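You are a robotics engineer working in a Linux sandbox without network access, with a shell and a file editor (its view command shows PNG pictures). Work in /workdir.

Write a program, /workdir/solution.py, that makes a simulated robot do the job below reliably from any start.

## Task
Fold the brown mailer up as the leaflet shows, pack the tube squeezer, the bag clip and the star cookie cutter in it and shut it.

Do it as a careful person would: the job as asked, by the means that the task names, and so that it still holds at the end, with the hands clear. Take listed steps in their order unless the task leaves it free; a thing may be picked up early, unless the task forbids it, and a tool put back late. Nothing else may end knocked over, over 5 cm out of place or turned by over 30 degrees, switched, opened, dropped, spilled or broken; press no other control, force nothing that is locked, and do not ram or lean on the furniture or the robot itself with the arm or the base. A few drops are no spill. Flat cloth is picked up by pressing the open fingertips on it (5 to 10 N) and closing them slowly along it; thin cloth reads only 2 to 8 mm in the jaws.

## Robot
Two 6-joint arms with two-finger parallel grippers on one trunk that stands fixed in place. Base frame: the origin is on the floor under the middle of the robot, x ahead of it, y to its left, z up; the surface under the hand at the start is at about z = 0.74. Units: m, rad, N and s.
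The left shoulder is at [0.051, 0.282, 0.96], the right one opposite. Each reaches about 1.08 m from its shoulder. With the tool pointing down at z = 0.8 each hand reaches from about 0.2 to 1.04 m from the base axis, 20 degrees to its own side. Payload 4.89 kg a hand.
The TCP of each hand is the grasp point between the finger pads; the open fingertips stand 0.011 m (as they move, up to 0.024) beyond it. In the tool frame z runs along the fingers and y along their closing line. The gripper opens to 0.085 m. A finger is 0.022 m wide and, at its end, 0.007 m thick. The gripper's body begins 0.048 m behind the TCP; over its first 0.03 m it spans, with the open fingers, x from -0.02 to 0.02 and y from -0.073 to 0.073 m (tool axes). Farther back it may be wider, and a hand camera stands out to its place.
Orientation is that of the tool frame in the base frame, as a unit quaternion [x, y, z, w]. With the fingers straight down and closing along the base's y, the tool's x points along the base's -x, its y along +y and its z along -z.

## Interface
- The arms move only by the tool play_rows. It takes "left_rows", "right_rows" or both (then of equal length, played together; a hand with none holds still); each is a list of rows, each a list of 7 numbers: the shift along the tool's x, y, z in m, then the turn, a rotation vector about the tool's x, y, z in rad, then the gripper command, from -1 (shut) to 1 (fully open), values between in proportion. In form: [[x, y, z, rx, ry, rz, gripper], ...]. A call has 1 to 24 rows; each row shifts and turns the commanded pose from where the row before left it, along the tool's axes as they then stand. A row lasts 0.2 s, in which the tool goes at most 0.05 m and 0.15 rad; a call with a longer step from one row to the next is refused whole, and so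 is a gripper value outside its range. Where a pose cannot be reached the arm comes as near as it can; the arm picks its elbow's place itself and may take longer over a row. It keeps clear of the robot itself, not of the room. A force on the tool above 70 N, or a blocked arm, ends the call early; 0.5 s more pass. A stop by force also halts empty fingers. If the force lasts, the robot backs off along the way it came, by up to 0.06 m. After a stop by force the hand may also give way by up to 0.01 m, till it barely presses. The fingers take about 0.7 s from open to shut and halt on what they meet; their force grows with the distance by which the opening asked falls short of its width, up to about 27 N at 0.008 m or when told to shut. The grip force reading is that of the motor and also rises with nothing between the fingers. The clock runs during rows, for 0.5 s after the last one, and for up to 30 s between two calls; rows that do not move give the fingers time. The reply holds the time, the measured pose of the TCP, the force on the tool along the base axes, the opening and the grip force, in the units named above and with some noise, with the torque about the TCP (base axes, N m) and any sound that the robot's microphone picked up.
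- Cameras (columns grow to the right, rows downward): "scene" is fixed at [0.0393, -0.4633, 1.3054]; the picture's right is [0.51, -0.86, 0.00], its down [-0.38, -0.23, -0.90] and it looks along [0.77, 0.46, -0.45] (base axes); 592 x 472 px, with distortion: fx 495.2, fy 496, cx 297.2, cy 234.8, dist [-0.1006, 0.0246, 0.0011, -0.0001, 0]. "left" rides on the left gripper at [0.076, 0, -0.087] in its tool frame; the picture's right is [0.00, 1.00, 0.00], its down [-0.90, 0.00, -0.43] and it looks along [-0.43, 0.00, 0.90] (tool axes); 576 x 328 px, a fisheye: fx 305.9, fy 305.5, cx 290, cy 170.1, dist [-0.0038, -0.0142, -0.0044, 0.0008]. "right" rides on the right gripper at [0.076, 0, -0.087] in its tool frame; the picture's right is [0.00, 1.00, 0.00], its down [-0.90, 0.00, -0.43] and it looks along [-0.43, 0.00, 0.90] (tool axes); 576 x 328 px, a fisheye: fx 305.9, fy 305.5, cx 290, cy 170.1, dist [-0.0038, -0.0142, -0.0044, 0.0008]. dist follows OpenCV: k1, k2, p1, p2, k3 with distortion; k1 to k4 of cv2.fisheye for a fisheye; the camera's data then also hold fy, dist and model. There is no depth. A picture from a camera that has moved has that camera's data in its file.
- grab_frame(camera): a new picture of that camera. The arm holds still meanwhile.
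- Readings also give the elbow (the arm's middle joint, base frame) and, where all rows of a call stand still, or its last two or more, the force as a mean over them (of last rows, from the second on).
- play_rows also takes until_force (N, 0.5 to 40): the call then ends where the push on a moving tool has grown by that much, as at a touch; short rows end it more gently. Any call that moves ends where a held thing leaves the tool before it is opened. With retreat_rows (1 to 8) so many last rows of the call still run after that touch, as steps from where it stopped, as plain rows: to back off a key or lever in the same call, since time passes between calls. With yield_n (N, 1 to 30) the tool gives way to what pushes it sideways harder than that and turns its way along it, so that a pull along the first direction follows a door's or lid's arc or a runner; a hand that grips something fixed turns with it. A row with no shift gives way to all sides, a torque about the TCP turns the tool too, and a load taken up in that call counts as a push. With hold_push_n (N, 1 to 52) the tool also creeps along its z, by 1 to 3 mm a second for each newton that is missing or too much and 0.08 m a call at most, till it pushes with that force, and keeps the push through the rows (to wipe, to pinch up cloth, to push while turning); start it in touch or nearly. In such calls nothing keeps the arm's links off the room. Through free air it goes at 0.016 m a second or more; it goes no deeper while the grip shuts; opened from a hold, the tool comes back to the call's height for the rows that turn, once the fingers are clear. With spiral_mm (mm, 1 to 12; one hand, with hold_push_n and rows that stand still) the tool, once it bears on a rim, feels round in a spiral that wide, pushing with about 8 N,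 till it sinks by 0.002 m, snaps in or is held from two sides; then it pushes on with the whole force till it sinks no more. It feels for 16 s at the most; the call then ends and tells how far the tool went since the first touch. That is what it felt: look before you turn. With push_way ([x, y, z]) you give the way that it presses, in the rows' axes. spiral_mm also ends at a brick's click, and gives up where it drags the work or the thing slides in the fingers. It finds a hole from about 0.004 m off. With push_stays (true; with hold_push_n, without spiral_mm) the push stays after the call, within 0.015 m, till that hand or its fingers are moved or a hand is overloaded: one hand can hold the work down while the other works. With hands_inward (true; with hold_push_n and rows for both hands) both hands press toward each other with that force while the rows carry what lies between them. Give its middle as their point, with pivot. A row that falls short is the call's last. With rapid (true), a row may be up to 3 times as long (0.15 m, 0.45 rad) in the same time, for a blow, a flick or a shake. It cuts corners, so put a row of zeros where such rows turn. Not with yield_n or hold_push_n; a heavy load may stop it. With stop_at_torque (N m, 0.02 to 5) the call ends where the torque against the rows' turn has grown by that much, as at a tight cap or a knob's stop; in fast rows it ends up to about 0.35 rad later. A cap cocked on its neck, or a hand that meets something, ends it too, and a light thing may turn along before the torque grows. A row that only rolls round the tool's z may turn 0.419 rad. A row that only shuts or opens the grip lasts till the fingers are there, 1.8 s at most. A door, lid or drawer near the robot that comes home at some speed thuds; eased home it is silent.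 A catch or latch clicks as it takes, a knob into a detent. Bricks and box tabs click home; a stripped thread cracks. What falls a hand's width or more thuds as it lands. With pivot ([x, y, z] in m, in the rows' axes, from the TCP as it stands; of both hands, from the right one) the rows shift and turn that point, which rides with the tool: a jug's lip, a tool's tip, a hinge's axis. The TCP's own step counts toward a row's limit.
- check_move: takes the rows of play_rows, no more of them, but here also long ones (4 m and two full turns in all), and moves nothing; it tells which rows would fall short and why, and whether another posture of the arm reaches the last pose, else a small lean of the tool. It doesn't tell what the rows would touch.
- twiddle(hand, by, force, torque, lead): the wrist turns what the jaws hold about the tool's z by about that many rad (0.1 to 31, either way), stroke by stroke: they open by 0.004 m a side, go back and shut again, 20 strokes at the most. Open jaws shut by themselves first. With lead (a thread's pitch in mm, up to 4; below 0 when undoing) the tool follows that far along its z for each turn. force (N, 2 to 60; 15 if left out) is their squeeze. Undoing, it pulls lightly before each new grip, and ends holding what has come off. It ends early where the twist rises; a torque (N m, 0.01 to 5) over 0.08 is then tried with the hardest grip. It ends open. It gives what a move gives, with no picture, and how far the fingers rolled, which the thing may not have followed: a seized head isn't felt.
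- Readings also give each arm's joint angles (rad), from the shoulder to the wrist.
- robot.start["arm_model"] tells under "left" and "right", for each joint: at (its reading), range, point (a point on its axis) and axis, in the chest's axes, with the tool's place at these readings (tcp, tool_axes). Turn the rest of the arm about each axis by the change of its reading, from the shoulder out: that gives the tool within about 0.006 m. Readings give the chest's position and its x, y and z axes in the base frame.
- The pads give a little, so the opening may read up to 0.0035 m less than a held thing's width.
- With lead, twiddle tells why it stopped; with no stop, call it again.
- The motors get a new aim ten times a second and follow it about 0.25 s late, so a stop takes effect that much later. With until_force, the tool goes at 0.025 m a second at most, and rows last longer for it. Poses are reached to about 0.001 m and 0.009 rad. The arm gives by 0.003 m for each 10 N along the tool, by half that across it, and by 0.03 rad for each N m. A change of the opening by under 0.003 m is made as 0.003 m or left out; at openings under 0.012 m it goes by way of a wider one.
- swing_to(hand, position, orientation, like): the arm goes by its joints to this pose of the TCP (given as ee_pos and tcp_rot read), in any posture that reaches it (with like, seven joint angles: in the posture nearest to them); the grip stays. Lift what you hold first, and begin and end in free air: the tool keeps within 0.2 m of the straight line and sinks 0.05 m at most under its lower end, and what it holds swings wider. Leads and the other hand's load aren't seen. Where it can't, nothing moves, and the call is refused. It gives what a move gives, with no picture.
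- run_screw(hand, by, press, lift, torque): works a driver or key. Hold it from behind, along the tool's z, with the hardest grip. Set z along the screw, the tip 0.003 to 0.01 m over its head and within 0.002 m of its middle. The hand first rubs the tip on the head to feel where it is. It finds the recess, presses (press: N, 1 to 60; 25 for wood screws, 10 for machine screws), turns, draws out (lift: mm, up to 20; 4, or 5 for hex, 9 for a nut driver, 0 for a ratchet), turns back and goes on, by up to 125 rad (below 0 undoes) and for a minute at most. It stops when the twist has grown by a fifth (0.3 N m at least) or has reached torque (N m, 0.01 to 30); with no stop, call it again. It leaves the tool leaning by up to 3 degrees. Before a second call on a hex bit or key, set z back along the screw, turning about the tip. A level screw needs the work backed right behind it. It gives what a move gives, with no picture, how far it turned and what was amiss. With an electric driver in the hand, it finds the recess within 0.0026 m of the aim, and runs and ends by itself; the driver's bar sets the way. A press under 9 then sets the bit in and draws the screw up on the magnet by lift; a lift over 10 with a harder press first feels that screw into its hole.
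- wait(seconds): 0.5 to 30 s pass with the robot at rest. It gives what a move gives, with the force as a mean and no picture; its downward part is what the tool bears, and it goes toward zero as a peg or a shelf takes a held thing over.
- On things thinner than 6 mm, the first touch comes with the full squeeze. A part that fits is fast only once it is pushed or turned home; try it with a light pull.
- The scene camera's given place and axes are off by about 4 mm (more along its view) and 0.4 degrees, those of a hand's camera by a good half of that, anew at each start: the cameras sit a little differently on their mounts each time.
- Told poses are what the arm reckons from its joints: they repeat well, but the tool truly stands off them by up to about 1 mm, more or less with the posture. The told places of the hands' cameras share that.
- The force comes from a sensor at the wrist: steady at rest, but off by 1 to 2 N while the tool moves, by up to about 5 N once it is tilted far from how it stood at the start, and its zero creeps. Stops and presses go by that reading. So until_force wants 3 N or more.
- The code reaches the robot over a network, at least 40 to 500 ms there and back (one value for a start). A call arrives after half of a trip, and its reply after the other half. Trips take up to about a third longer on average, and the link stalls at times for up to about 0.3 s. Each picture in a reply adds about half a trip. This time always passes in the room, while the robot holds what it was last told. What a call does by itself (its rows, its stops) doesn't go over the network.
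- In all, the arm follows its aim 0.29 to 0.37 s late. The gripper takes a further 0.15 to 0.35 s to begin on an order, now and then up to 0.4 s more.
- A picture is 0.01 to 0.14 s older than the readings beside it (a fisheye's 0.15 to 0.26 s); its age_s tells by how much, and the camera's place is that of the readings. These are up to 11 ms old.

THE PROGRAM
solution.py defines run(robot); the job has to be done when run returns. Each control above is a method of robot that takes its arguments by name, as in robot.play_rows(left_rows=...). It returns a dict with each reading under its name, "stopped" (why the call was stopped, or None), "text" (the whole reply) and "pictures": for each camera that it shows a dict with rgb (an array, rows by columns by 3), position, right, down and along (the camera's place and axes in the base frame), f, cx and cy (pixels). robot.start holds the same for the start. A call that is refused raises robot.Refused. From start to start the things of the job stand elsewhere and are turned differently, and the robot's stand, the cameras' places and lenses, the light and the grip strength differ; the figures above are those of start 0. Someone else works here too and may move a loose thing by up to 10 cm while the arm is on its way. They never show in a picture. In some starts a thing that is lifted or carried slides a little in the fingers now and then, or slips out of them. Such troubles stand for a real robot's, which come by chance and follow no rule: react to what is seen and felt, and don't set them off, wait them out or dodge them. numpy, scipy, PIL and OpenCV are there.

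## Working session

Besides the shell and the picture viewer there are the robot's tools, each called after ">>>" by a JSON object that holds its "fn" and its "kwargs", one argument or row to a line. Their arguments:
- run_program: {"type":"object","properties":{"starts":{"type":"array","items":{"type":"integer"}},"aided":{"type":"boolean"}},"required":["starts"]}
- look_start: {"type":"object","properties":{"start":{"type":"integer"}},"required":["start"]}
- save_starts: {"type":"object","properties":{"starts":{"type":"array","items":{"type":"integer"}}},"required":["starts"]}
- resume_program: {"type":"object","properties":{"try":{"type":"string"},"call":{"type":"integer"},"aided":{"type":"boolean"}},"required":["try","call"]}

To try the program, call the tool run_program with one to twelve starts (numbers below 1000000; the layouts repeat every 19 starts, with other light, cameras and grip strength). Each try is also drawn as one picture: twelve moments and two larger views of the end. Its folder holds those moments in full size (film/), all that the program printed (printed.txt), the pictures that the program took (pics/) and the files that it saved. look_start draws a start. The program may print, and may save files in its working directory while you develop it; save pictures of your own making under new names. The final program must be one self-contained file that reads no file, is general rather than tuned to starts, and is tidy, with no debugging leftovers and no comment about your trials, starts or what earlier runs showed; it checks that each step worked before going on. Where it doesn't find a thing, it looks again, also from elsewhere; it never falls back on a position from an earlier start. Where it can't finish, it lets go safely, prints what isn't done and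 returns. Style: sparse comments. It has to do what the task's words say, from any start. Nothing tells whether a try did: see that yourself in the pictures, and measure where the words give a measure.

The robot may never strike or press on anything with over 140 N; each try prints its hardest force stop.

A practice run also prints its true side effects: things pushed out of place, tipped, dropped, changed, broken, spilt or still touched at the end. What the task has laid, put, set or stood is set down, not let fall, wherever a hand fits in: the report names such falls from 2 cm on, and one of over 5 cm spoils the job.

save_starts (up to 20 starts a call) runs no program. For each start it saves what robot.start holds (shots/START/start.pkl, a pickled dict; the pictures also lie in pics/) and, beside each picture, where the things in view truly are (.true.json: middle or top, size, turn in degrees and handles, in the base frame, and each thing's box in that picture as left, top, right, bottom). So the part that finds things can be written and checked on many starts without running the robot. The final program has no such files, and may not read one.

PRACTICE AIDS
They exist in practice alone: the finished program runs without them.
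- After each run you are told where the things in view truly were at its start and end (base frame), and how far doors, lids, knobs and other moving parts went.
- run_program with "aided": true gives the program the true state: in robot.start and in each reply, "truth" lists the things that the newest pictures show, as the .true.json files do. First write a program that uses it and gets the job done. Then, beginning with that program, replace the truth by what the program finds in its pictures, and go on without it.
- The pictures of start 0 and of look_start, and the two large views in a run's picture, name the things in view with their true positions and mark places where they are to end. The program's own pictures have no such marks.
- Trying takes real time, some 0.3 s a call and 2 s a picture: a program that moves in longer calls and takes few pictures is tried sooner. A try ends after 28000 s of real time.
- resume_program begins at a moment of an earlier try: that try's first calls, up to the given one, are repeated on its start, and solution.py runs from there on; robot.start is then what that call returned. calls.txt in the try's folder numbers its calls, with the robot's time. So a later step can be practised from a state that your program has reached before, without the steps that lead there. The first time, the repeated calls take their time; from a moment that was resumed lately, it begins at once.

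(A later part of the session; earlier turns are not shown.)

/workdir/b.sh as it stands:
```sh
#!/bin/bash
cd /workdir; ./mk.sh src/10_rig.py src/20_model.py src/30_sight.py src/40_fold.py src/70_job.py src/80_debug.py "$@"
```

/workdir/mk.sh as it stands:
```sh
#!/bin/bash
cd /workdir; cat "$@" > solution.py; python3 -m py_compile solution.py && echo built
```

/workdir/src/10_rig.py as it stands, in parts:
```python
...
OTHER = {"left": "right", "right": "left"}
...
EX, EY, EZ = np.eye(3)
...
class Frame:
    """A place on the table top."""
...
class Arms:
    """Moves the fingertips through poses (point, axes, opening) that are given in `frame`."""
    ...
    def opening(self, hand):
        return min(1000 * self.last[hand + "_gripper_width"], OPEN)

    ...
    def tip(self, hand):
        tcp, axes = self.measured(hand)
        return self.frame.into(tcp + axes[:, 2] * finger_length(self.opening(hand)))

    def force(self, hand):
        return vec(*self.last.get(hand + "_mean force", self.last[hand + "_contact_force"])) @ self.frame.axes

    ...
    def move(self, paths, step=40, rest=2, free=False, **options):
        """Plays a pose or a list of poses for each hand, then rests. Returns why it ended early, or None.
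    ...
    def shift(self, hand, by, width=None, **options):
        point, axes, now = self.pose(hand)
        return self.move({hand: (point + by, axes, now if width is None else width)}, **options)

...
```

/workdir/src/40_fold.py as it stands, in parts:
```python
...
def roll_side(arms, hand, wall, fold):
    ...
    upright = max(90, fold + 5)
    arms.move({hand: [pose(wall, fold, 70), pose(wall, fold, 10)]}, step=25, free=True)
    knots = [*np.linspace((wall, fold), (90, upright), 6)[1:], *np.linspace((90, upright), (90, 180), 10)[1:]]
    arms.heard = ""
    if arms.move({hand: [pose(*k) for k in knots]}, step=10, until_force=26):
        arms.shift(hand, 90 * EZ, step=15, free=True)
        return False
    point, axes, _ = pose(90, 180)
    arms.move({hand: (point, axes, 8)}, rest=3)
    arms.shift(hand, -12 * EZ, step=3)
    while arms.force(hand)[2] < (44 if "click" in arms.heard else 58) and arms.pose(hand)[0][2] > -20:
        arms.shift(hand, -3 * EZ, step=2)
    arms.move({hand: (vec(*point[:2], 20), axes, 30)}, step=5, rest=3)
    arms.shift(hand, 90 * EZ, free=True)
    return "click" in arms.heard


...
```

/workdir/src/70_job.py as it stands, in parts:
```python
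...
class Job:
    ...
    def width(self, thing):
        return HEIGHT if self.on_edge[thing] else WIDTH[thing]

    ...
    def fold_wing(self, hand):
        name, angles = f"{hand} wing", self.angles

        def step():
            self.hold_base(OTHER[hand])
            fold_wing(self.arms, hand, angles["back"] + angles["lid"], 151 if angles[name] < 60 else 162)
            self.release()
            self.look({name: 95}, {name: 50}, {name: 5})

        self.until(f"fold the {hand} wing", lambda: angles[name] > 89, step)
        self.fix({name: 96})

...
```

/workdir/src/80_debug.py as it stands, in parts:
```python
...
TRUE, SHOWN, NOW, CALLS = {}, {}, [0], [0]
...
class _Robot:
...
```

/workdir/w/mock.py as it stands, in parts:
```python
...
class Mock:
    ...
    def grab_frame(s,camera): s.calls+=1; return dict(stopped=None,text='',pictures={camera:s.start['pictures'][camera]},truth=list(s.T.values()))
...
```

View /workdir/w/inside_058.png

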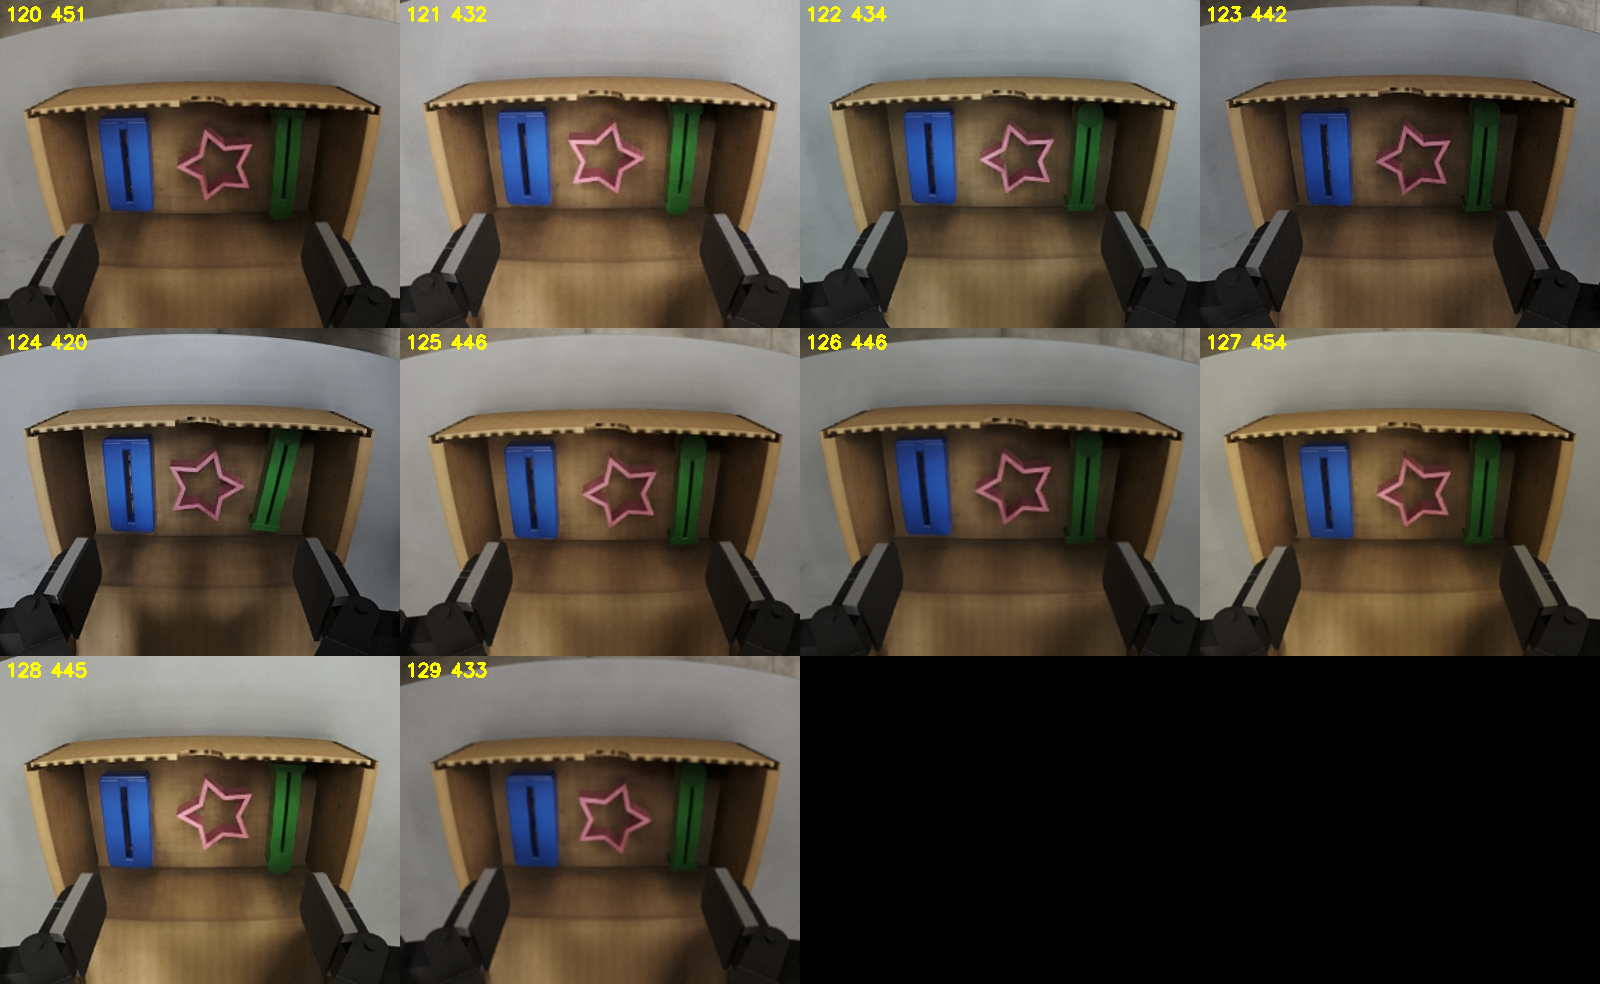

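```bash
cd /workdir && sed -n 229,268p runs/058_start123/calls.txt | tr '\n' ';'; echo; grep -n -B1 -A3 "back=8[0-5]" runs/049_start*/log.txt | grep roll_side | cut -c1-170 | head -40
```

```text
229 539.4 s wait;230 541.5 s play_rows;231 542.9 s play_rows;232 545.6 s play_rows;233 545.7 s grab_frame;234 551.7 s play_rows;235 553.2 s play_rows;236 559.5 s play_rows;237 561.4 s play_rows;238 563.3 s play_rows;239 564.8 s play_rows;240 566.3 s play_rows;241 567.7 s play_rows;242 569.2 s play_rows;243 570.7 s play_rows;244 572.2 s play_rows;245 573.7 s play_rows;246 576.2 s play_rows;247 577.8 s play_rows;248 582.7 s play_rows;249 582.8 s grab_frame;250 584.7 s play_rows;251 586.4 s play_rows;252 589.0 s play_rows;253 589.1 s grab_frame;254 589.3 s grab_frame;255 592.0 s play_rows;256 594.9 s play_rows;257 596.8 s play_rows;258 598.3 s play_rows;259 600.0 s play_rows;260 600.0 s grab_frame;261 602.6 s play_rows;262 605.9 s play_rows;263 607.2 s play_rows;264 608.5 s play_rows;265 610.4 s play_rows;266 611.6 s play_rows;267 612.9 s play_rows;268 614.2 s play_rows;
runs/049_start24/log.txt-194-240 533s roll_side:604<fold_side l[-160.1   19.3   79.7] F[2 1 1] w53
runs/049_start24/log.txt-195-241 539s roll_side:607<fold_side l[-88.8  19.7  26.3] F[5 0 5] w10 lbe=90 lo=90 lt=58 li=120
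runs/049_start24/log.txt-196-242 540s roll_side:611<fold_side l[-89.3  19.6  25.8] F[4 0 3] w10
runs/049_start24/log.txt-202-247 549s roll_side:614<fold_side l[-89.6  18.2  12.2] F[ 5  2 35] w9 lt=83 li=97
runs/049_start24/log.txt:203:248 550s roll_side:614<fold_side l[-89.6  18.1  11.8] F[ 2  2 41] w9 front=88 back=83 lt=87 li=94
runs/049_start24/log.txt-204-249 553s roll_side:615<fold_side l[-90.6  19.   19.6] F[ 1 -1  2] w30 back=88 li=91
runs/049_start24/log.txt-205-250 554s roll_side:616<fold_side l[-90.5  19.  110.2] F[ 1 -1  1] w30
runs/049_start25/log.txt-199-244 644s roll_side:604<fold_side l[-160.6   18.9   78.5] F[1 1 1] w52
runs/049_start25/log.txt-201-246 653s roll_side:607<fold_side l[-89.5  20.9  25.8] F[ 2 -1  3] w10 hold[ 0 -1  3] lbe=90 lo=90 lt=57 li=120 mailer@618,121,-91
runs/049_start25/log.txt-208-252 666s roll_side:614<fold_side l[-90.3  20.   13.2] F[-1  0 30] w10 front=88 lt=85 li=95
runs/049_start25/log.txt:209:253 668s roll_side:614<fold_side l[-90.3  19.8  12.5] F[-1  0 36] w10 back=83 lt=89 li=91
runs/049_start25/log.txt-210-254 670s roll_side:614<fold_side l[-90.3  19.6  12.1] F[-1  1 41] w10 lt=91 li=90
runs/049_start25/log.txt-211-255 673s roll_side:615<fold_side l[-90.1  19.1  20. ] F[0 0 1] w30 back=88 li=87
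runs/049_start25/log.txt-212-256 675s roll_side:616<fold_side l[-90.1  19.3 110.2] F[0 0 0] w30
runs/049_start26/log.txt-196-244 554s roll_side:604<fold_side l[-161.6   19.6   78.4] F[2 1 0] w53
runs/049_start26/log.txt-198-246 562s roll_side:607<fold_side l[-90.1  20.7  26.6] F[ 4 -1  3] w10 hold[-1 -1  4] lbe=90 lo=90 lt=58 li=120 mailer@489,122,-91
runs/049_start26/log.txt-206-253 573s roll_side:614<fold_side l[-90.4  18.9  12.6] F[ 0 -2 30] w10 front=88 lt=83 li=98
runs/049_start26/log.txt:207:254 574s roll_side:614<fold_side l[-90.5  18.7  12.1] F[ 0 -1 38] w10 back=83 lt=88 li=93
runs/049_start26/log.txt-208-255 577s roll_side:615<fold_side l[-90.2  19.3  20.6] F[ 1 -2 -1] w30 back=88 li=91
runs/049_start26/log.txt-209-256 578s roll_side:616<fold_side l[-90.1  19.5 110.7] F[ 1 -1 -1] w30
runs/049_start27/log.txt-194-241 592s roll_side:604<fold_side l[-160.9   19.3   79.4] F[-2 -3 -2] w52
runs/049_start27/log.txt-196-243 600s roll_side:607<fold_side l[-89.4  20.4  25.9] F[ 0 -2  2] w9 hold[0 1 3] lbe=90 lo=90 lt=60 li=119
runs/049_start27/log.txt-203-249 610s roll_side:614<fold_side l[-89.7  19.6  13.1] F[ 1 -1 35] w10 lt=80 li=100
runs/049_start27/log.txt:204:250 612s roll_side:614<fold_side l[-89.7  19.2  12.2] F[ 2  0 41] w10 back=82 lt=86 li=94
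runs/049_start27/log.txt-205-251 616s roll_side:615<fold_side l[-89.4  19.5  21.2] F[-1 -1 -1] w30 front=88 back=88 li=92
runs/049_start27/log.txt-206-252 618s roll_side:616<fold_side l[-89.5  19.3 110.8] F[-1 -1 -2] w30
runs/049_start31/log.txt-191-228 495s roll_side:604<fold_side l[-162.9   18.2   78.1] F[ 0 -1  2] w54
runs/049_start31/log.txt-193-230 503s roll_side:607<fold_side l[-90.1  20.7  25. ] F[ 1 -1  3] w10 hold[-1  1  4] lbe=90 lo=90 lt=58 li=120 mailer@524,123,-87
runs/049_start31/log.txt-200-236 514s roll_side:614<fold_side l[-90.1  19.   13. ] F[-2  0 34] w10 lt=81 li=99
runs/049_start31/log.txt:201:237 516s roll_side:614<fold_side l[-90.3  18.6  12.2] F[-2  1 37] w10 back=82 lt=86 li=94
runs/049_start31/log.txt-202-238 518s roll_side:615<fold_side l[-90.   19.2  19.6] F[0 0 0] w30 front=88 back=88 li=92
runs/049_start31/log.txt-203-239 520s roll_side:616<fold_side l[-90.3  19.3 110.4] F[0 0 0] w30
runs/049_start33/log.txt-201-257 656s roll_side:604<fold_side l[-159.5   20.3   79.2] F[2 1 1] w51
runs/049_start33/log.txt-202-258 662s roll_side:607<fold_side l[-89.   20.4  26.5] F[6 1 3] w10 lo=90 lt=56 li=122
runs/049_start33/log.txt-203-259 664s roll_side:611<fold_side l[-89.4  20.3  26.3] F[4 1 2] w9 lt=59
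runs/049_start34/log.txt-195-242 526s roll_side:604<fold_side l[-161.3   18.9   78.6] F[-3 -1  3] w53
runs/049_start34/log.txt-196-243 533s roll_side:607<fold_side l[-90.   20.4  26.2] F[-3 -1  8] w11 lbe=90 lo=90 lt=56 li=120
runs/049_start34/log.txt-197-244 535s roll_side:611<fold_side l[-90.8  20.5  25.3] F[-3 -2  5] w10 lt=59
runs/049_start39/log.txt-191-238 542s roll_side:604<fold_side l[-163.    19.1   78.3] F[ 1 -4 -1] w51
runs/049_start39/log.txt-192-239 548s roll_side:607<fold_side l[-89.5  20.7  26.6] F[ 2 -3  7] w10 lbe=90 lo=90 lt=57 li=121
```

```bash
cd /workdir && cat > w/x.py <<'E'


def run(robot):
    np.set_printoptions(precision=1, suppress=True)
    r = _Robot(robot)
    a = Arms(r)
    a.frame = Frame(512, 122, -91)
    print(a.tip("left"), a.force("left"), a.opening("left"), a.tip("right"), a.force("right"))
    a.width["left"] = 8
    def show():
        r.grab_frame(camera="left"); r.grab_frame(camera="right"); r.grab_frame(camera="scene")
        print(a.tip("left"), a.force("left"), round(a.opening("left"), 1), {n: TRUE[n]["now"] for n in ("left top", "left inner", "left outer", "front", "back", "left back ear", "left front ear") if n in TRUE}, "click" in a.heard)
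    show()
    while a.force("left")[2] < 56:
        a.shift("left", -3 * EZ, step=2)
        show()
E
./b.sh w/x.py
```

```text
built
```

>>> {"fn": "resume_program", "kwargs": {
  "try": "058_start123",
  "call": 237,
  "aided": true
}}

```text
start 123: the program ran to its end; ended at 584 s after 51 calls; force stops 0; side effects: post mailer is still touched; post mailer left side is still touched; post mailer left roll is still touched; post mailer left inner is still touched; picture: runs/059_start123/film.png
truly, at the start (base frame, m): brown mailer middle [0.701, 0.119, 0.741], turned 143.0 degrees; tube squeezer middle [0.616, -0.274, 0.748], turned 8.0 degrees; brown mailer inside top [0.699, 0.116, 0.743], turned 143.0 degrees; bag clip middle [0.861, 0.299, 0.748], turned -26.0 degrees; star cookie cutter middle [0.541, 0.358, 0.748], turned -160.0 degrees; brown mailer right inner wall middle [0.547, 0.237, 0.741], turned to -0.0 degrees (shut 90.0, open 0.0); brown mailer right front ear middle [0.661, 0.252, 0.741], turned to -0.0 degrees (shut 90.0, open 0.0); brown mailer right wall top middle [0.574, 0.216, 0.741], turned to -0.0 degrees (shut 90.0, open 0.0); brown mailer right outer wall middle [0.601, 0.195, 0.741], turned to -0.0 degrees (shut 90.0, open 0.0); brown mailer tuck flap middle [0.554, -0.073, 0.741], turned to -0.0 degrees (shut 90.0, open 0.0); brown mailer lid middle [0.601, -0.012, 0.741], turned to -0.0 degrees (shut 90.0, open 0.0); brown mailer left lid wing middle [0.685, -0.075, 0.741], turned to 0.0 degrees (shut 90.0, open 0.0); brown mailer right back ear middle [0.562, 0.123, 0.741], turned to 0.0 degrees (shut 90.0, open 0.0); brown mailer front wall middle [0.751, 0.185, 0.741], turned to 0.0 degrees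 (shut 90.0, open 0.0); brown mailer right lid wing middle [0.518, 0.052, 0.741], turned to 0.0 degrees (shut 90.0, open 0.0); brown mailer back wall middle [0.651, 0.053, 0.741], turned to -0.0 degrees (shut 90.0, open 0.0)
truly, at the end (base frame, m): brown mailer middle [0.517, 0.122, 0.741], turned -88.0 degrees; bag clip middle [0.484, 0.518, 0.748], turned 0.0 degrees; star cookie cutter middle [0.602, 0.526, 0.748], turned -146.0 degrees; brown mailer left inner wall middle [0.514, 0.209, 0.774], turned to 90.4 degrees (shut 90.0, open 0.0); brown mailer left outer wall middle [0.514, 0.216, 0.773], turned to 89.6 degrees (shut 90.0, open 0.0); brown mailer left wall top middle [0.514, 0.213, 0.804], turned to 90.1 degrees (shut 90.0, open 0.0); brown mailer left front ear middle [0.485, 0.212, 0.772], turned to 89.4 degrees (shut 90.0, open 0.0); brown mailer right back ear middle [0.552, 0.033, 0.774], turned to 87.9 degrees (shut 90.0, open 0.0); brown mailer right front ear middle [0.49, 0.031, 0.772], turned to 89.3 degrees (shut 90.0, open 0.0); brown mailer back wall middle [0.572, 0.124, 0.773], turned to 83.3 degrees (shut 90.0, open 0.0); brown mailer front wall middle [0.464, 0.121, 0.773], turned to 88.5 degrees (shut 90.0, open 0.0); brown mailer right outer wall middle [0.52, -0.003, 0.742], turned to 0.1 degrees (shut 90.0, open 0.0); brown mailer left lid wing middle [0.61, 0.23, 0.837], turned to -0.2 degrees (shut 90.0, open 0.0); brown mailer lid middle [0.613, 0.125, 0.837], turned to -42.1 degrees (shut 90.0, open 0.0); brown mailer right wall top middle [0.521, -0.037, 0.742], turned to 0.3 degrees (shut 90.0, open 0.0); brown mailer right lid wing middle [0.616, 0.02, 0.837], turned to 0.0 degrees (shut 90.0, open 0.0)
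truly, parts that move: brown mailer right inner wall turns from 90 (shut) to 0 (open) degrees: -0 at the start, -0 to 0.2 on the way, 0.1 at the end; brown mailer right front ear turns from 90 (shut) to 0 (open) degrees: -0 at the start, -23.9 to 152.7 on the way, 89.3 at the end; brown mailer right wall top turns from 90 (shut) to 0 (open) degrees: -0 at the start, -0.1 to 0.4 on the way, 0.3 at the end; brown mailer right outer wall turns from 90 (shut) to 0 (open) degrees: -0 at the start, -0 to 0.3 on the way, 0.1 at the end; brown mailer tuck flap turns from 90 (shut) to 0 (open) degrees: -0 at the start, -0 to 10.3 on the way, 1.2 at the end; brown mailer lid turns from 90 (shut) to 0 (open) degrees: -0 at the start, -75.5 to 28.4 on the way, -42.1 at the end; brown mailer left lid wing turns from 90 (shut) to 0 (open) degrees: 0 at the start, -0.3 to 0.3 on the way, -0.2 at the end; brown mailer right back ear turns from 90 (shut) to 0 (open) degrees: 0 at the start, -27.3 to 150.6 on the way, 87.9 at the end
[-91.5  23.2  27.8] [-2.2  1.2  5.7] 9.2 [30.1  9.4  4.6] [ 1.7 -0.7 36.1]
[-91.5  23.2  27.8] [-2.2  1.2  5.7] 9.2 {'left top': 59.2, 'left inner': 120.3, 'left outer': 90.4, 'front': 85.8, 'back': 80.5, 'left back ear': 89.9, 'left front ear': 89.9} False
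[-91.4  23.1  27.6] [-1.8  0.9 13.9] 9.2 {'left top': 60.0, 'left inner': 119.6, 'left outer': 90.4, 'front': 85.8, 'back': 80.5, 'left back ear': 89.9, 'left front ear': 89.9} False
[-91.4  23.1  27.5] [-2.3 -0.2 20.6] 9.2 {'left top': 60.7, 'left inner': 118.9, 'left outer': 90.4, 'front': 85.8, 'back': 80.5, 'left back ear': 89.9, 'left front ear': 89.9} False
[-91.4  23.3  26.9] [-2.6 -0.5 25.1] 9.2 {'left top': 61.7, 'left inner': 118.0, 'left outer': 90.3, 'front': 85.8, 'back': 80.5, 'left back ear': 89.9, 'left front ear': 89.9} False
[-91.3  23.2  24.2] [-2.7 -0.8 25.6] 9.2 {'left top': 62.9, 'left inner': 116.8, 'left outer': 90.3, 'front': 85.8, 'back': 80.5, 'left back ear': 89.9, 'left front ear': 89.8} False
[-91.2  23.2  20.9] [-2.6 -0.6 26.2] 9.2 {'left top': 64.3, 'left inner': 115.5, 'left outer': 90.3, 'front': 85.8, 'back': 80.5, 'left back ear': 89.8, 'left front ear': 89.8} False
[-91.4  23.3  17.7] [-2.6  0.  26.1] 9.2 {'left top': 65.7, 'left inner': 114.2, 'left outer': 90.2, 'front': 85.8, 'back': 80.5, 'left back ear': 89.8, 'left front ear': 89.7} False
[-91.3  23.4  17. ] [-2.8 -0.1 30.6] 9.2 {'left top': 66.9, 'left inner': 113.1, 'left outer': 90.2, 'front': 85.8, 'back': 80.6, 'left back ear': 89.7, 'left front ear': 89.7} False
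[-91.4  23.3  16.3] [-2.8 -0.1 37.8] 9.2 {'left top': 69.6, 'left inner': 110.4, 'left outer': 90.1, 'front': 85.8, 'back': 80.8, 'left back ear': 89.6, 'left front ear': 89.6} False
[-91.3  23.1  15.7] [-2.7  0.1 43.9] 9.7 {'left top': 72.8, 'left inner': 107.4, 'left outer': 90.1, 'front': 85.8, 'back': 81.1, 'left back ear': 89.6, 'left front ear': 89.6} False
[-91.5  23.   14.4] [-2.7  0.5 49.3] 9.7 {'left top': 79.8, 'left inner': 100.6, 'left outer': 90.0, 'front': 85.8, 'back': 81.7, 'left back ear': 89.5, 'left front ear': 89.5} False
[-91.4  22.8  13.1] [-2.5  1.7 55.2] 9.7 {'left top': 87.0, 'left inner': 93.5, 'left outer': 89.6, 'front': 88.4, 'back': 82.6, 'left back ear': 89.5, 'left front ear': 89.4} True
[-91.6  22.1  12.4] [-2.2  3.1 62.2] 9.7 {'left top': 90.0, 'left inner': 90.5, 'left outer': 89.6, 'front': 88.5, 'back': 83.3, 'left back ear': 89.5, 'left front ear': 89.4} True
```

```bash
cd /workdir && cat > w/press.py <<'E'


def run(robot):
    np.set_printoptions(precision=1, suppress=True)
    r = _Robot(robot)
    a = Arms(r)
    h = HAND
    a.frame = Frame(512, 122, -91)
    def show(pic=True):
        if pic: r.grab_frame(camera=OTHER[h]); r.grab_frame(camera="scene")
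        print(a.tip(h)[2].round(1), a.force(h).round(), "w", round(a.opening(h), 1), "g", a.last[h + "_finger_force"], [TRUE[n]["now"] for n in (h + " top", h + " inner") if n in TRUE], "click" * ("click" in a.heard))
    show()
    a.width[h] = 9.7
    a.shift(h, 0 * EZ, W, rest=3); show()
    a.shift(h, -12 * EZ, step=3); show()
    while a.force(h)[2] < 44:
        a.shift(h, -3 * EZ, step=2)
        show()
E
(echo 'HAND, W = "left", 10'; cat w/press.py) > w/x.py; ./b.sh w/x.py
```

```text
built
```

>>> {"fn": "resume_program", "kwargs": {
  "try": "058_start123",
  "call": 236,
  "aided": true
}}

```text
start 123: the program ran to its end; ended at 577 s after 30 calls; force stops 0; side effects: post mailer is still touched; post mailer left side is still touched; post mailer left roll is still touched; post mailer left inner is still touched; picture: runs/060_start123/film.png
truly, at the start (base frame, m): brown mailer middle [0.701, 0.119, 0.741], turned 143.0 degrees; tube squeezer middle [0.616, -0.274, 0.748], turned 8.0 degrees; brown mailer inside top [0.699, 0.116, 0.743], turned 143.0 degrees; bag clip middle [0.861, 0.299, 0.748], turned -26.0 degrees; star cookie cutter middle [0.541, 0.358, 0.748], turned -160.0 degrees; brown mailer right inner wall middle [0.547, 0.237, 0.741], turned to -0.0 degrees (shut 90.0, open 0.0); brown mailer right front ear middle [0.661, 0.252, 0.741], turned to -0.0 degrees (shut 90.0, open 0.0); brown mailer right wall top middle [0.574, 0.216, 0.741], turned to -0.0 degrees (shut 90.0, open 0.0); brown mailer right outer wall middle [0.601, 0.195, 0.741], turned to -0.0 degrees (shut 90.0, open 0.0); brown mailer tuck flap middle [0.554, -0.073, 0.741], turned to -0.0 degrees (shut 90.0, open 0.0); brown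 mailer lid middle [0.601, -0.012, 0.741], turned to -0.0 degrees (shut 90.0, open 0.0); brown mailer left lid wing middle [0.685, -0.075, 0.741], turned to 0.0 degrees (shut 90.0, open 0.0); brown mailer right back ear middle [0.562, 0.123, 0.741], turned to 0.0 degrees (shut 90.0, open 0.0); brown mailer front wall middle [0.751, 0.185, 0.741], turned to 0.0 degrees (shut 90.0, open 0.0); brown mailer right lid wing middle [0.518, 0.052, 0.741], turned to 0.0 degrees (shut 90.0, open 0.0); brown mailer back wall middle [0.651, 0.053, 0.741], turned to -0.0 degrees (shut 90.0, open 0.0)
truly, at the end (base frame, m): brown mailer middle [0.517, 0.122, 0.741], turned -89.0 degrees; tube squeezer middle [0.616, -0.274, 0.748], turned 8.0 degrees; brown mailer inside top [0.521, 0.122, 0.743], turned -89.0 degrees; bag clip middle [0.484, 0.518, 0.748], turned 0.0 degrees; star cookie cutter middle [0.602, 0.526, 0.748], turned -146.0 degrees; brown mailer left inner wall middle [0.515, 0.209, 0.774], turned to 91.2 degrees (shut 90.0, open 0.0); brown mailer left outer wall middle [0.515, 0.216, 0.773], turned to 89.6 degrees (shut 90.0, open 0.0); brown mailer left back ear middle [0.547, 0.213, 0.774], turned to 89.4 degrees (shut 90.0, open 0.0); brown mailer left wall top middle [0.515, 0.213, 0.805], turned to 89.2 degrees (shut 90.0, open 0.0); brown mailer left front ear middle [0.485, 0.212, 0.772], turned to 89.4 degrees (shut 90.0, open 0.0); brown mailer right back ear middle [0.552, 0.032, 0.774], turned to 87.9 degrees (shut 90.0, open 0.0); brown mailer right front ear middle [0.49, 0.031, 0.772], turned to 89.3 degrees (shut 90.0, open 0.0); brown mailer back wall middle [0.572, 0.124, 0.773], turned to 83.1 degrees (shut 90.0, open 0.0); brown mailer front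 wall middle [0.465, 0.121, 0.773], turned to 88.5 degrees (shut 90.0, open 0.0); brown mailer right outer wall middle [0.52, -0.003, 0.742], turned to 0.1 degrees (shut 90.0, open 0.0); brown mailer left lid wing middle [0.611, 0.23, 0.837], turned to -0.2 degrees (shut 90.0, open 0.0)
truly, parts that move: brown mailer right inner wall turns from 90 (shut) to 0 (open) degrees: -0 at the start, -0 to 0.2 on the way, 0.1 at the end; brown mailer right front ear turns from 90 (shut) to 0 (open) degrees: -0 at the start, -23.9 to 152.7 on the way, 89.3 at the end; brown mailer right wall top turns from 90 (shut) to 0 (open) degrees: -0 at the start, -0.1 to 0.4 on the way, 0.3 at the end; brown mailer right outer wall turns from 90 (shut) to 0 (open) degrees: -0 at the start, -0 to 0.3 on the way, 0.1 at the end; brown mailer tuck flap turns from 90 (shut) to 0 (open) degrees: -0 at the start, -0 to 10.3 on the way, 1.2 at the end; brown mailer lid turns from 90 (shut) to 0 (open) degrees: -0 at the start, -75.5 to 28.4 on the way, -42.1 at the end; brown mailer left lid wing turns from 90 (shut) to 0 (open) degrees: 0 at the start, -0.3 to 0.3 on the way, -0.2 at the end; brown mailer right back ear turns from 90 (shut) to 0 (open) degrees: 0 at the start, -27.3 to 150.6 on the way, 87.9 at the end
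28.3 [-2.  1.  9.] w 9.9 g 5.3 [57.7, 120.5] 
27.4 [-2.  1.  5.] w 9.9 g 3.3 [59.3, 119.5] 
18.1 [-2. -1.  4.] w 9.7 g 3.4 [60.0, 119.1] 
16.7 [-1. -0.  9.] w 9.2 g 2.0 [61.1, 118.5] 
15.7 [-1. -0. 15.] w 9.2 g 2.9 [65.8, 114.1] 
15.1 [-3. -2. 21.] w 9.2 g 2.9 [68.8, 111.0] 
14.6 [-1.  0. 26.] w 9.7 g 2.2 [71.9, 108.1] 
13.5 [-1.  1. 32.] w 9.7 g 3.1 [78.3, 101.9] 
12.3 [-4. -0. 37.] w 9.7 g 3.8 [85.8, 94.5] click
11.8 [-3. -1. 46.] w 9.2 g 3.0 [89.2, 91.3] click
```

```bash
cd /workdir && (echo 'HAND, W = "left", 13'; cat w/press.py) > w/x.py; ./b.sh w/x.py; grep -h "roll_side:61[12]" runs/04[39]_start*/log.txt | awk '{print $3, $0}' | grep -o "roll_side:61[12].*F\[[^]]*\] w[0-9]*" | sed 's/<fold_side//' | awk '{printf "%s ", $0; if (NR%2==0) print ""}' | head -30
```

```text
built
roll_side:611 253 539s roll_side:611<fold_side l[-90.2  20.5  23.8] F[ 0 -4 22] w9 roll_side:611 306 643s roll_side:611<fold_side r[85.9 20.3 31.8] F[-6 -3 34] w18 
roll_side:611 235 586s roll_side:611<fold_side l[-89.9  19.8  15.9] F[2 0 8] w9 roll_side:611 283 700s roll_side:611<fold_side r[89.6 19.7 16.7] F[-1 -1  9] w9 
roll_side:611 237 534s roll_side:611<fold_side l[-89.4  20.2  16.9] F[ 5  3 10] w9 roll_side:611 287 639s roll_side:611<fold_side r[89.9 20.4 18.4] F[ 3  0 11] w9 
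roll_side:611 241 620s roll_side:611<fold_side l[-89.7  20.4  17.3] F[1 0 9] w9 roll_side:611 292 741s roll_side:611<fold_side r[90.7 19.8 17.1] F[ 4 -2  8] w9 
roll_side:611 254 547s roll_side:611<fold_side l[-90.2  20.4  17.6] F[0 0 9] w9 roll_side:611 301 643s roll_side:611<fold_side r[85.3 20.8 34.1] F[-7 -1 42] w21 
roll_side:611 319 681s roll_side:611<fold_side r[86.2 21.3 32.8] F[-5 -2 39] w18 roll_side:611 270 622s roll_side:611<fold_side l[-89.9  19.7  16.9] F[-2 -1 11] w9 
roll_side:611 321 735s roll_side:611<fold_side r[89.2 21.  21. ] F[ 2 -3 19] w9 roll_side:611 239 542s roll_side:611<fold_side l[-89.4  18.9  17.2] F[-3  0  9] w9 
roll_side:611 288 645s roll_side:611<fold_side r[90.5 21.  21.5] F[ 8 -2 17] w9 roll_side:611 243 579s roll_side:611<fold_side l[-89.   20.8  21.6] F[ 0  0 18] w9 
roll_side:611 293 692s roll_side:611<fold_side r[89.9 19.7 17.3] F[1 1 9] w9 roll_side:611 257 618s roll_side:611<fold_side l[-89.7  19.9  17.6] F[ 0 -1 12] w9 
roll_side:611 308 732s roll_side:611<fold_side r[89.1 20.1 25.1] F[ 0 -5 22] w9 roll_side:611 239 530s roll_side:611<fold_side l[-90.1  20.2  16.8] F[-2 -2 12] w9 
roll_side:611 289 637s roll_side:611<fold_side r[90.  20.7 22.5] F[ 3  0 17] w9 roll_side:611 240 564s roll_side:611<fold_side l[-90.1  20.3  16.7] F[-1 -2  9] w9 
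roll_side:611 289 671s roll_side:611<fold_side r[90.  20.5 16.5] F[ 2 -1 11] w10 roll_side:611 242 520s roll_side:611<fold_side l[-90.9  20.6  22.5] F[-1 -2 20] w9 
roll_side:611 295 626s roll_side:611<fold_side r[88.6 20.2 24.1] F[-2 -3 22] w9 roll_side:611 242 540s roll_side:611<fold_side l[-89.3  19.6  25.8] F[4 0 3] w10 
roll_side:612 243 542s roll_side:612<fold_side l[-89.4  19.4  15.6] F[ 5  1 10] w10 roll_side:611 291 640s roll_side:611<fold_side r[89.1 20.1 26.1] F[-4  2  4] w9 
roll_side:612 292 642s roll_side:612<fold_side r[89.  19.9 16.9] F[-1  1 11] w9 roll_side:611 247 656s roll_side:611<fold_side l[-90.2  20.5  24.5] F[1 0 2] w9 
roll_side:612 248 658s roll_side:612<fold_side l[-90.4  20.5  16.8] F[0 0 9] w9 roll_side:611 299 783s roll_side:611<fold_side r[89.6 19.8 25.5] F[-2 -1  0] w9 
roll_side:612 300 785s roll_side:612<fold_side r[89.7 20.2 20.9] F[ 1 -2 13] w9 roll_side:611 247 564s roll_side:611<fold_side l[-90.4  21.   26.1] F[ 2 -1  3] w9 
roll_side:612 249 566s roll_side:612<fold_side l[-90.1  20.   16.6] F[ 1 -1  7] w9 roll_side:611 296 664s roll_side:611<fold_side r[90.3 20.1 27.4] F[-4  3  5] w9 
roll_side:612 298 667s roll_side:612<fold_side r[90.  20.5 16.6] F[0 1 8] w10 roll_side:611 244 602s roll_side:611<fold_side l[-89.4  20.6  25.6] F[ 0 -1  2] w9 
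roll_side:612 245 604s roll_side:612<fold_side l[-89.7  20.3  16.2] F[-1  0  9] w9 roll_side:611 294 713s roll_side:611<fold_side r[90.6 19.7 25.4] F[-2  1  2] w9 
roll_side:612 295 715s roll_side:612<fold_side r[90.4 20.1 16.8] F[1 1 8] w9 roll_side:611 231 506s roll_side:611<fold_side l[-90.2  20.   24.7] F[-1 -1  1] w9 
roll_side:612 232 508s roll_side:612<fold_side l[-90.1  19.9  16.5] F[-4 -2  9] w9 roll_side:611 279 604s roll_side:611<fold_side r[90.8 19.9 26.3] F[-1  3  4] w9 
roll_side:612 280 606s roll_side:612<fold_side r[91.  19.7 17.8] F[ 3  1 13] w9 roll_side:611 259 664s roll_side:611<fold_side l[-89.4  20.3  26.3] F[4 1 2] w9 
roll_side:612 260 666s roll_side:612<fold_side l[-89.2  20.3  24.2] F[ 3 -1 28] w9 roll_side:611 311 782s roll_side:611<fold_side r[89.5 20.2 25.5] F[1 3 1] w9 
roll_side:612 312 785s roll_side:612<fold_side r[89.4 20.4 17.2] F[2 1 9] w9 roll_side:611 244 535s roll_side:611<fold_side l[-90.8  20.5  25.3] F[-3 -2  5] w10 
roll_side:612 245 537s roll_side:612<fold_side l[-90.9  20.   16.8] F[-5 -2 13] w9 roll_side:611 297 638s roll_side:611<fold_side r[89.9 20.6 25.8] F[-1 -1  3] w9 
roll_side:612 298 640s roll_side:612<fold_side r[89.7 21.  20.7] F[ 3 -2 18] w9 roll_side:611 240 550s roll_side:611<fold_side l[-90.2  20.6  26. ] F[ 1 -4  3] w9 
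roll_side:612 241 552s roll_side:612<fold_side l[-90.   20.5  18.8] F[-1 -4 15] w9 roll_side:611 290 654s roll_side:611<fold_side r[90.2 20.6 26.2] F[-2 -1  3] w9 
roll_side:612 291 656s roll_side:612<fold_side r[90.1 21.1 21.2] F[ 1 -1 20] w9 roll_side:611 255 561s roll_side:611<fold_side l[-90.   20.5  27.1] F[ 0 -2  6] w9 
roll_side:612 256 563s roll_side:612<fold_side l[-90.1  20.3  20.3] F[-1 -2 20] w9 roll_side:611 305 664s roll_side:611<fold_side r[89.6 20.2 28. ] F[-2  0  6] w9 
```

>>> {"fn": "resume_program", "kwargs": {
  "try": "058_start123",
  "call": 236,
  "aided": true
}}

```text
start 123: the program ran to its end; ended at 575 s after 26 calls; force stops 0; side effects: post mailer is still touched; post mailer left roll is still touched; post mailer left inner is still touched; picture: runs/061_start123/film.png
truly, at the start (base frame, m): brown mailer middle [0.701, 0.119, 0.741], turned 143.0 degrees; tube squeezer middle [0.616, -0.274, 0.748], turned 8.0 degrees; brown mailer inside top [0.699, 0.116, 0.743], turned 143.0 degrees; bag clip middle [0.861, 0.299, 0.748], turned -26.0 degrees; star cookie cutter middle [0.541, 0.358, 0.748], turned -160.0 degrees; brown mailer right inner wall middle [0.547, 0.237, 0.741], turned to -0.0 degrees (shut 90.0, open 0.0); brown mailer right front ear middle [0.661, 0.252, 0.741], turned to -0.0 degrees (shut 90.0, open 0.0); brown mailer right wall top middle [0.574, 0.216, 0.741], turned to -0.0 degrees (shut 90.0, open 0.0); brown mailer right outer wall middle [0.601, 0.195, 0.741], turned to -0.0 degrees (shut 90.0, open 0.0); brown mailer tuck flap middle [0.554, -0.073, 0.741], turned to -0.0 degrees (shut 90.0, open 0.0); brown mailer lid middle [0.601, -0.012, 0.741], turned to -0.0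 degrees (shut 90.0, open 0.0); brown mailer left lid wing middle [0.685, -0.075, 0.741], turned to 0.0 degrees (shut 90.0, open 0.0); brown mailer right back ear middle [0.562, 0.123, 0.741], turned to 0.0 degrees (shut 90.0, open 0.0); brown mailer front wall middle [0.751, 0.185, 0.741], turned to 0.0 degrees (shut 90.0, open 0.0); brown mailer right lid wing middle [0.518, 0.052, 0.741], turned to 0.0 degrees (shut 90.0, open 0.0); brown mailer back wall middle [0.651, 0.053, 0.741], turned to -0.0 degrees (shut 90.0, open 0.0)
truly, at the end (base frame, m): brown mailer middle [0.517, 0.123, 0.741], turned -88.0 degrees; tube squeezer middle [0.616, -0.274, 0.748], turned 8.0 degrees; brown mailer inside top [0.521, 0.123, 0.743], turned -88.0 degrees; bag clip middle [0.484, 0.518, 0.748], turned 0.0 degrees; star cookie cutter middle [0.602, 0.526, 0.748], turned -146.0 degrees; brown mailer left inner wall middle [0.514, 0.208, 0.776], turned to 106.5 degrees (shut 90.0, open 0.0); brown mailer left outer wall middle [0.514, 0.216, 0.773], turned to 89.7 degrees (shut 90.0, open 0.0); brown mailer left back ear middle [0.548, 0.214, 0.775], turned to 89.5 degrees (shut 90.0, open 0.0); brown mailer left wall top middle [0.514, 0.213, 0.806], turned to 70.6 degrees (shut 90.0, open 0.0); brown mailer left front ear middle [0.483, 0.212, 0.773], turned to 89.4 degrees (shut 90.0, open 0.0); brown mailer right back ear middle [0.553, 0.033, 0.775], turned to 87.9 degrees (shut 90.0, open 0.0); brown mailer right front ear middle [0.488, 0.032, 0.773], turned to 89.3 degrees (shut 90.0, open 0.0); brown mailer back wall middle [0.573, 0.124, 0.773], turned to 81.0 degrees (shut 90.0, open 0.0); brown mailer front wall middle [0.463, 0.121, 0.773], turned to 85.8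 degrees (shut 90.0, open 0.0); brown mailer right outer wall middle [0.52, -0.002, 0.742], turned to 0.2 degrees (shut 90.0, open 0.0); brown mailer left lid wing middle [0.614, 0.23, 0.835], turned to -0.2 degrees (shut 90.0, open 0.0)
truly, parts that move: brown mailer right inner wall turns from 90 (shut) to 0 (open) degrees: -0 at the start, -0 to -0 on the way, -0 at the end; brown mailer right front ear turns from 90 (shut) to 0 (open) degrees: -0 at the start, -0 to 89.3 on the way, 89.3 at the end; brown mailer right wall top turns from 90 (shut) to 0 (open) degrees: -0 at the start, -0 to 0.3 on the way, 0.3 at the end; brown mailer right outer wall turns from 90 (shut) to 0 (open) degrees: -0 at the start, -0 to 0.2 on the way, 0.2 at the end; brown mailer tuck flap turns from 90 (shut) to 0 (open) degrees: -0 at the start, -0 to -0 on the way, -0 at the end; brown mailer lid turns from 90 (shut) to 0 (open) degrees: -0 at the start, -42.1 to -0 on the way, -42.1 at the end; brown mailer left lid wing turns from 90 (shut) to 0 (open) degrees: 0 at the start, -0.2 to 0 on the way, -0.2 at the end; brown mailer right back ear turns from 90 (shut) to 0 (open) degrees: 0 at the start, 0 to 87.9 on the way, 87.9 at the end
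28.3 [-2.  1.  9.] w 9.9 g 5.3 [57.7, 120.5] 
27.8 [1. 0. 0.] w 12.8 g 0.8 [56.4, 119.6] 
16.3 [ 4.  0. 10.] w 12.8 g 0.7 [58.1, 118.6] 
15.2 [ 2. -1. 15.] w 12.8 g 0.2 [66.4, 110.5] 
14.5 [ 2. -1. 21.] w 12.8 g 0.7 [69.5, 107.5] 
14.0 [ 1.  0. 27.] w 12.8 g 0.0 [70.0, 106.9] 
13.6 [ 1.  0. 35.] w 12.8 g 0.3 [70.2, 106.8] 
13.2 [ 1.  1. 43.] w 12.8 g 0.2 [70.4, 106.6] 
12.8 [ 2.  1. 49.] w 12.8 g 0.6 [70.6, 106.5]
```

```bash
cd /workdir && sed -i 's/^    a.shift(h, 0 \* EZ, W, rest=3); show()/    a.shift(h, 0 * EZ, 14, rest=3); show()\n    a.shift(h, 0 * EZ, W, rest=3); show()/' w/press.py && (echo 'HAND, W = "left", 9'; cat w/press.py) > w/x.py; ./b.sh w/x.py
```

```text
built
```

>>> {"fn": "resume_program", "kwargs": {
  "try": "058_start123",
  "call": 236,
  "aided": true
}}

```text
start 123: the program ran to its end; ended at 581 s after 33 calls; force stops 0; side effects: post mailer is still touched; post mailer left side is still touched; post mailer left roll is still touched; post mailer left inner is still touched; picture: runs/062_start123/film.png
truly, at the start (base frame, m): brown mailer middle [0.701, 0.119, 0.741], turned 143.0 degrees; tube squeezer middle [0.616, -0.274, 0.748], turned 8.0 degrees; brown mailer inside top [0.699, 0.116, 0.743], turned 143.0 degrees; bag clip middle [0.861, 0.299, 0.748], turned -26.0 degrees; star cookie cutter middle [0.541, 0.358, 0.748], turned -160.0 degrees; brown mailer right inner wall middle [0.547, 0.237, 0.741], turned to -0.0 degrees (shut 90.0, open 0.0); brown mailer right front ear middle [0.661, 0.252, 0.741], turned to -0.0 degrees (shut 90.0, open 0.0); brown mailer right wall top middle [0.574, 0.216, 0.741], turned to -0.0 degrees (shut 90.0, open 0.0); brown mailer right outer wall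 middle [0.601, 0.195, 0.741], turned to -0.0 degrees (shut 90.0, open 0.0); brown mailer tuck flap middle [0.554, -0.073, 0.741], turned to -0.0 degrees (shut 90.0, open 0.0); brown mailer lid middle [0.601, -0.012, 0.741], turned to -0.0 degrees (shut 90.0, open 0.0); brown mailer left lid wing middle [0.685, -0.075, 0.741], turned to 0.0 degrees (shut 90.0, open 0.0); brown mailer right back ear middle [0.562, 0.123, 0.741], turned to 0.0 degrees (shut 90.0, open 0.0); brown mailer front wall middle [0.751, 0.185, 0.741], turned to 0.0 degrees (shut 90.0, open 0.0); brown mailer right lid wing middle [0.518, 0.052, 0.741], turned to 0.0 degrees (shut 90.0, open 0.0); brown mailer back wall middle [0.651, 0.053, 0.741], turned to -0.0 degrees (shut 90.0, open 0.0)
truly, at the end (base frame, m): brown mailer middle [0.517, 0.122, 0.741], turned -89.0 degrees; tube squeezer middle [0.616, -0.274, 0.748], turned 8.0 degrees; bag clip middle [0.484, 0.518, 0.748], turned 0.0 degrees; star cookie cutter middle [0.602, 0.526, 0.748], turned -146.0 degrees; brown mailer left inner wall middle [0.515, 0.209, 0.774], turned to 90.2 degrees (shut 90.0, open 0.0); brown mailer left outer wall middle [0.515, 0.216, 0.773], turned to 89.6 degrees (shut 90.0, open 0.0); brown mailer left wall top middle [0.515, 0.212, 0.804], turned to 90.2 degrees (shut 90.0, open 0.0); brown mailer left front ear middle [0.486, 0.212, 0.772], turned to 89.4 degrees (shut 90.0, open 0.0); brown mailer right back ear middle [0.552, 0.032, 0.774], turned to 87.9 degrees (shut 90.0, open 0.0); brown mailer right front ear middle [0.489, 0.031, 0.772], turned to 89.3 degrees (shut 90.0, open 0.0); brown mailer back wall middle [0.572, 0.123, 0.773], turned to 83.4 degrees (shut 90.0, open 0.0); brown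 mailer front wall middle [0.465, 0.121, 0.773], turned to 88.4 degrees (shut 90.0, open 0.0); brown mailer right outer wall middle [0.52, -0.003, 0.742], turned to 0.1 degrees (shut 90.0, open 0.0); brown mailer left lid wing middle [0.611, 0.229, 0.837], turned to -0.2 degrees (shut 90.0, open 0.0); brown mailer lid middle [0.613, 0.124, 0.837], turned to -42.1 degrees (shut 90.0, open 0.0); brown mailer right wall top middle [0.52, -0.038, 0.742], turned to 0.3 degrees (shut 90.0, open 0.0)
truly, parts that move: brown mailer right inner wall turns from 90 (shut) to 0 (open) degrees: -0 at the start, -0 to -0 on the way, -0 at the end; brown mailer right front ear turns from 90 (shut) to 0 (open) degrees: -0 at the start, -0 to 89.3 on the way, 89.3 at the end; brown mailer right wall top turns from 90 (shut) to 0 (open) degrees: -0 at the start, -0 to 0.3 on the way, 0.3 at the end; brown mailer right outer wall turns from 90 (shut) to 0 (open) degrees: -0 at the start, -0 to 0.1 on the way, 0.1 at the end; brown mailer tuck flap turns from 90 (shut) to 0 (open) degrees: -0 at the start, -0 to -0 on the way, -0 at the end; brown mailer lid turns from 90 (shut) to 0 (open) degrees: -0 at the start, -42.1 to -0 on the way, -42.1 at the end; brown mailer left lid wing turns from 90 (shut) to 0 (open) degrees: 0 at the start, -0.2 to 0 on the way, -0.2 at the end; brown mailer right back ear turns from 90 (shut) to 0 (open) degrees: 0 at the start, 0 to 87.9 on the way, 87.9 at the end
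28.3 [-2.  1.  9.] w 9.9 g 5.3 [57.7, 120.5] 
27.9 [1. 0. 1.] w 13.6 g 0.7 [55.8, 119.5] 
27.9 [ 0. -1.  0.] w 9.2 g 14.3 [59.0, 120.5] 
16.2 [-1. -2.  1.] w 9.7 g 3.5 [65.3, 114.5] 
16.1 [-0.  0.  8.] w 9.7 g 3.6 [65.3, 114.6] 
15.8 [-1.  0. 16.] w 9.7 g 3.9 [67.1, 112.8] 
15.2 [-1.  0. 23.] w 9.7 g 4.0 [70.4, 109.6] 
14.3 [-1.  0. 29.] w 9.7 g 4.2 [75.5, 104.7] 
13.3 [-1.  1. 34.] w 9.7 g 4.8 [82.4, 98.0] click
12.4 [-1.  1. 40.] w 9.7 g 4.4 [87.8, 92.7] click
11.8 [-1.  2. 48.] w 9.7 g 4.4 [90.1, 90.3] click
```

```bash
cd /workdir && python3 - <<'E'
p='src/40_fold.py'; s=open(p).read()
old="    arms.move({hand: (point, axes, 8)}, rest=3)\n"
new="    for width in 14, 9:  # a small change of the opening would not be made exactly\n        arms.move({hand: (point, axes, width)}, rest=3)\n"
assert s.count(old)==1; open(p,'w').write(s.replace(old,new))
p='src/70_job.py'; s=open(p).read()
old='lambda: angles[name] > 89, step)'
assert s.count(old)==1; open(p,'w').write(s.replace(old,'lambda: angles[name] > 85, step)'))
E
./mk.sh src/10_rig.py src/20_model.py src/30_sight.py src/40_fold.py src/70_job.py && diff old/final_a.py solution.py; cp solution.py old/final_c.py; md5sum solution.py; grep -c "debug\|truth\|open(" solution.py
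```

```text
built
612c612,613
<     arms.move({hand: (point, axes, 8)}, rest=3)
---
>     for width in 14, 9:  # a small change of the opening would not be made exactly
>         arms.move({hand: (point, axes, width)}, rest=3)
614c615
<     while arms.force(hand)[2] < (36 if "click" in arms.heard else 58) and arms.pose(hand)[0][2] > -20:
---
>     while arms.force(hand)[2] < (44 if "click" in arms.heard else 58) and arms.pose(hand)[0][2] > -20:
1128c1129
<         self.until(f"fold the {hand} wing", lambda: angles[name] > 89, step)
---
>         self.until(f"fold the {hand} wing", lambda: angles[name] > 85, step)
8f2254c01e54293476ba30ad58dc6c87  solution.py
0
```

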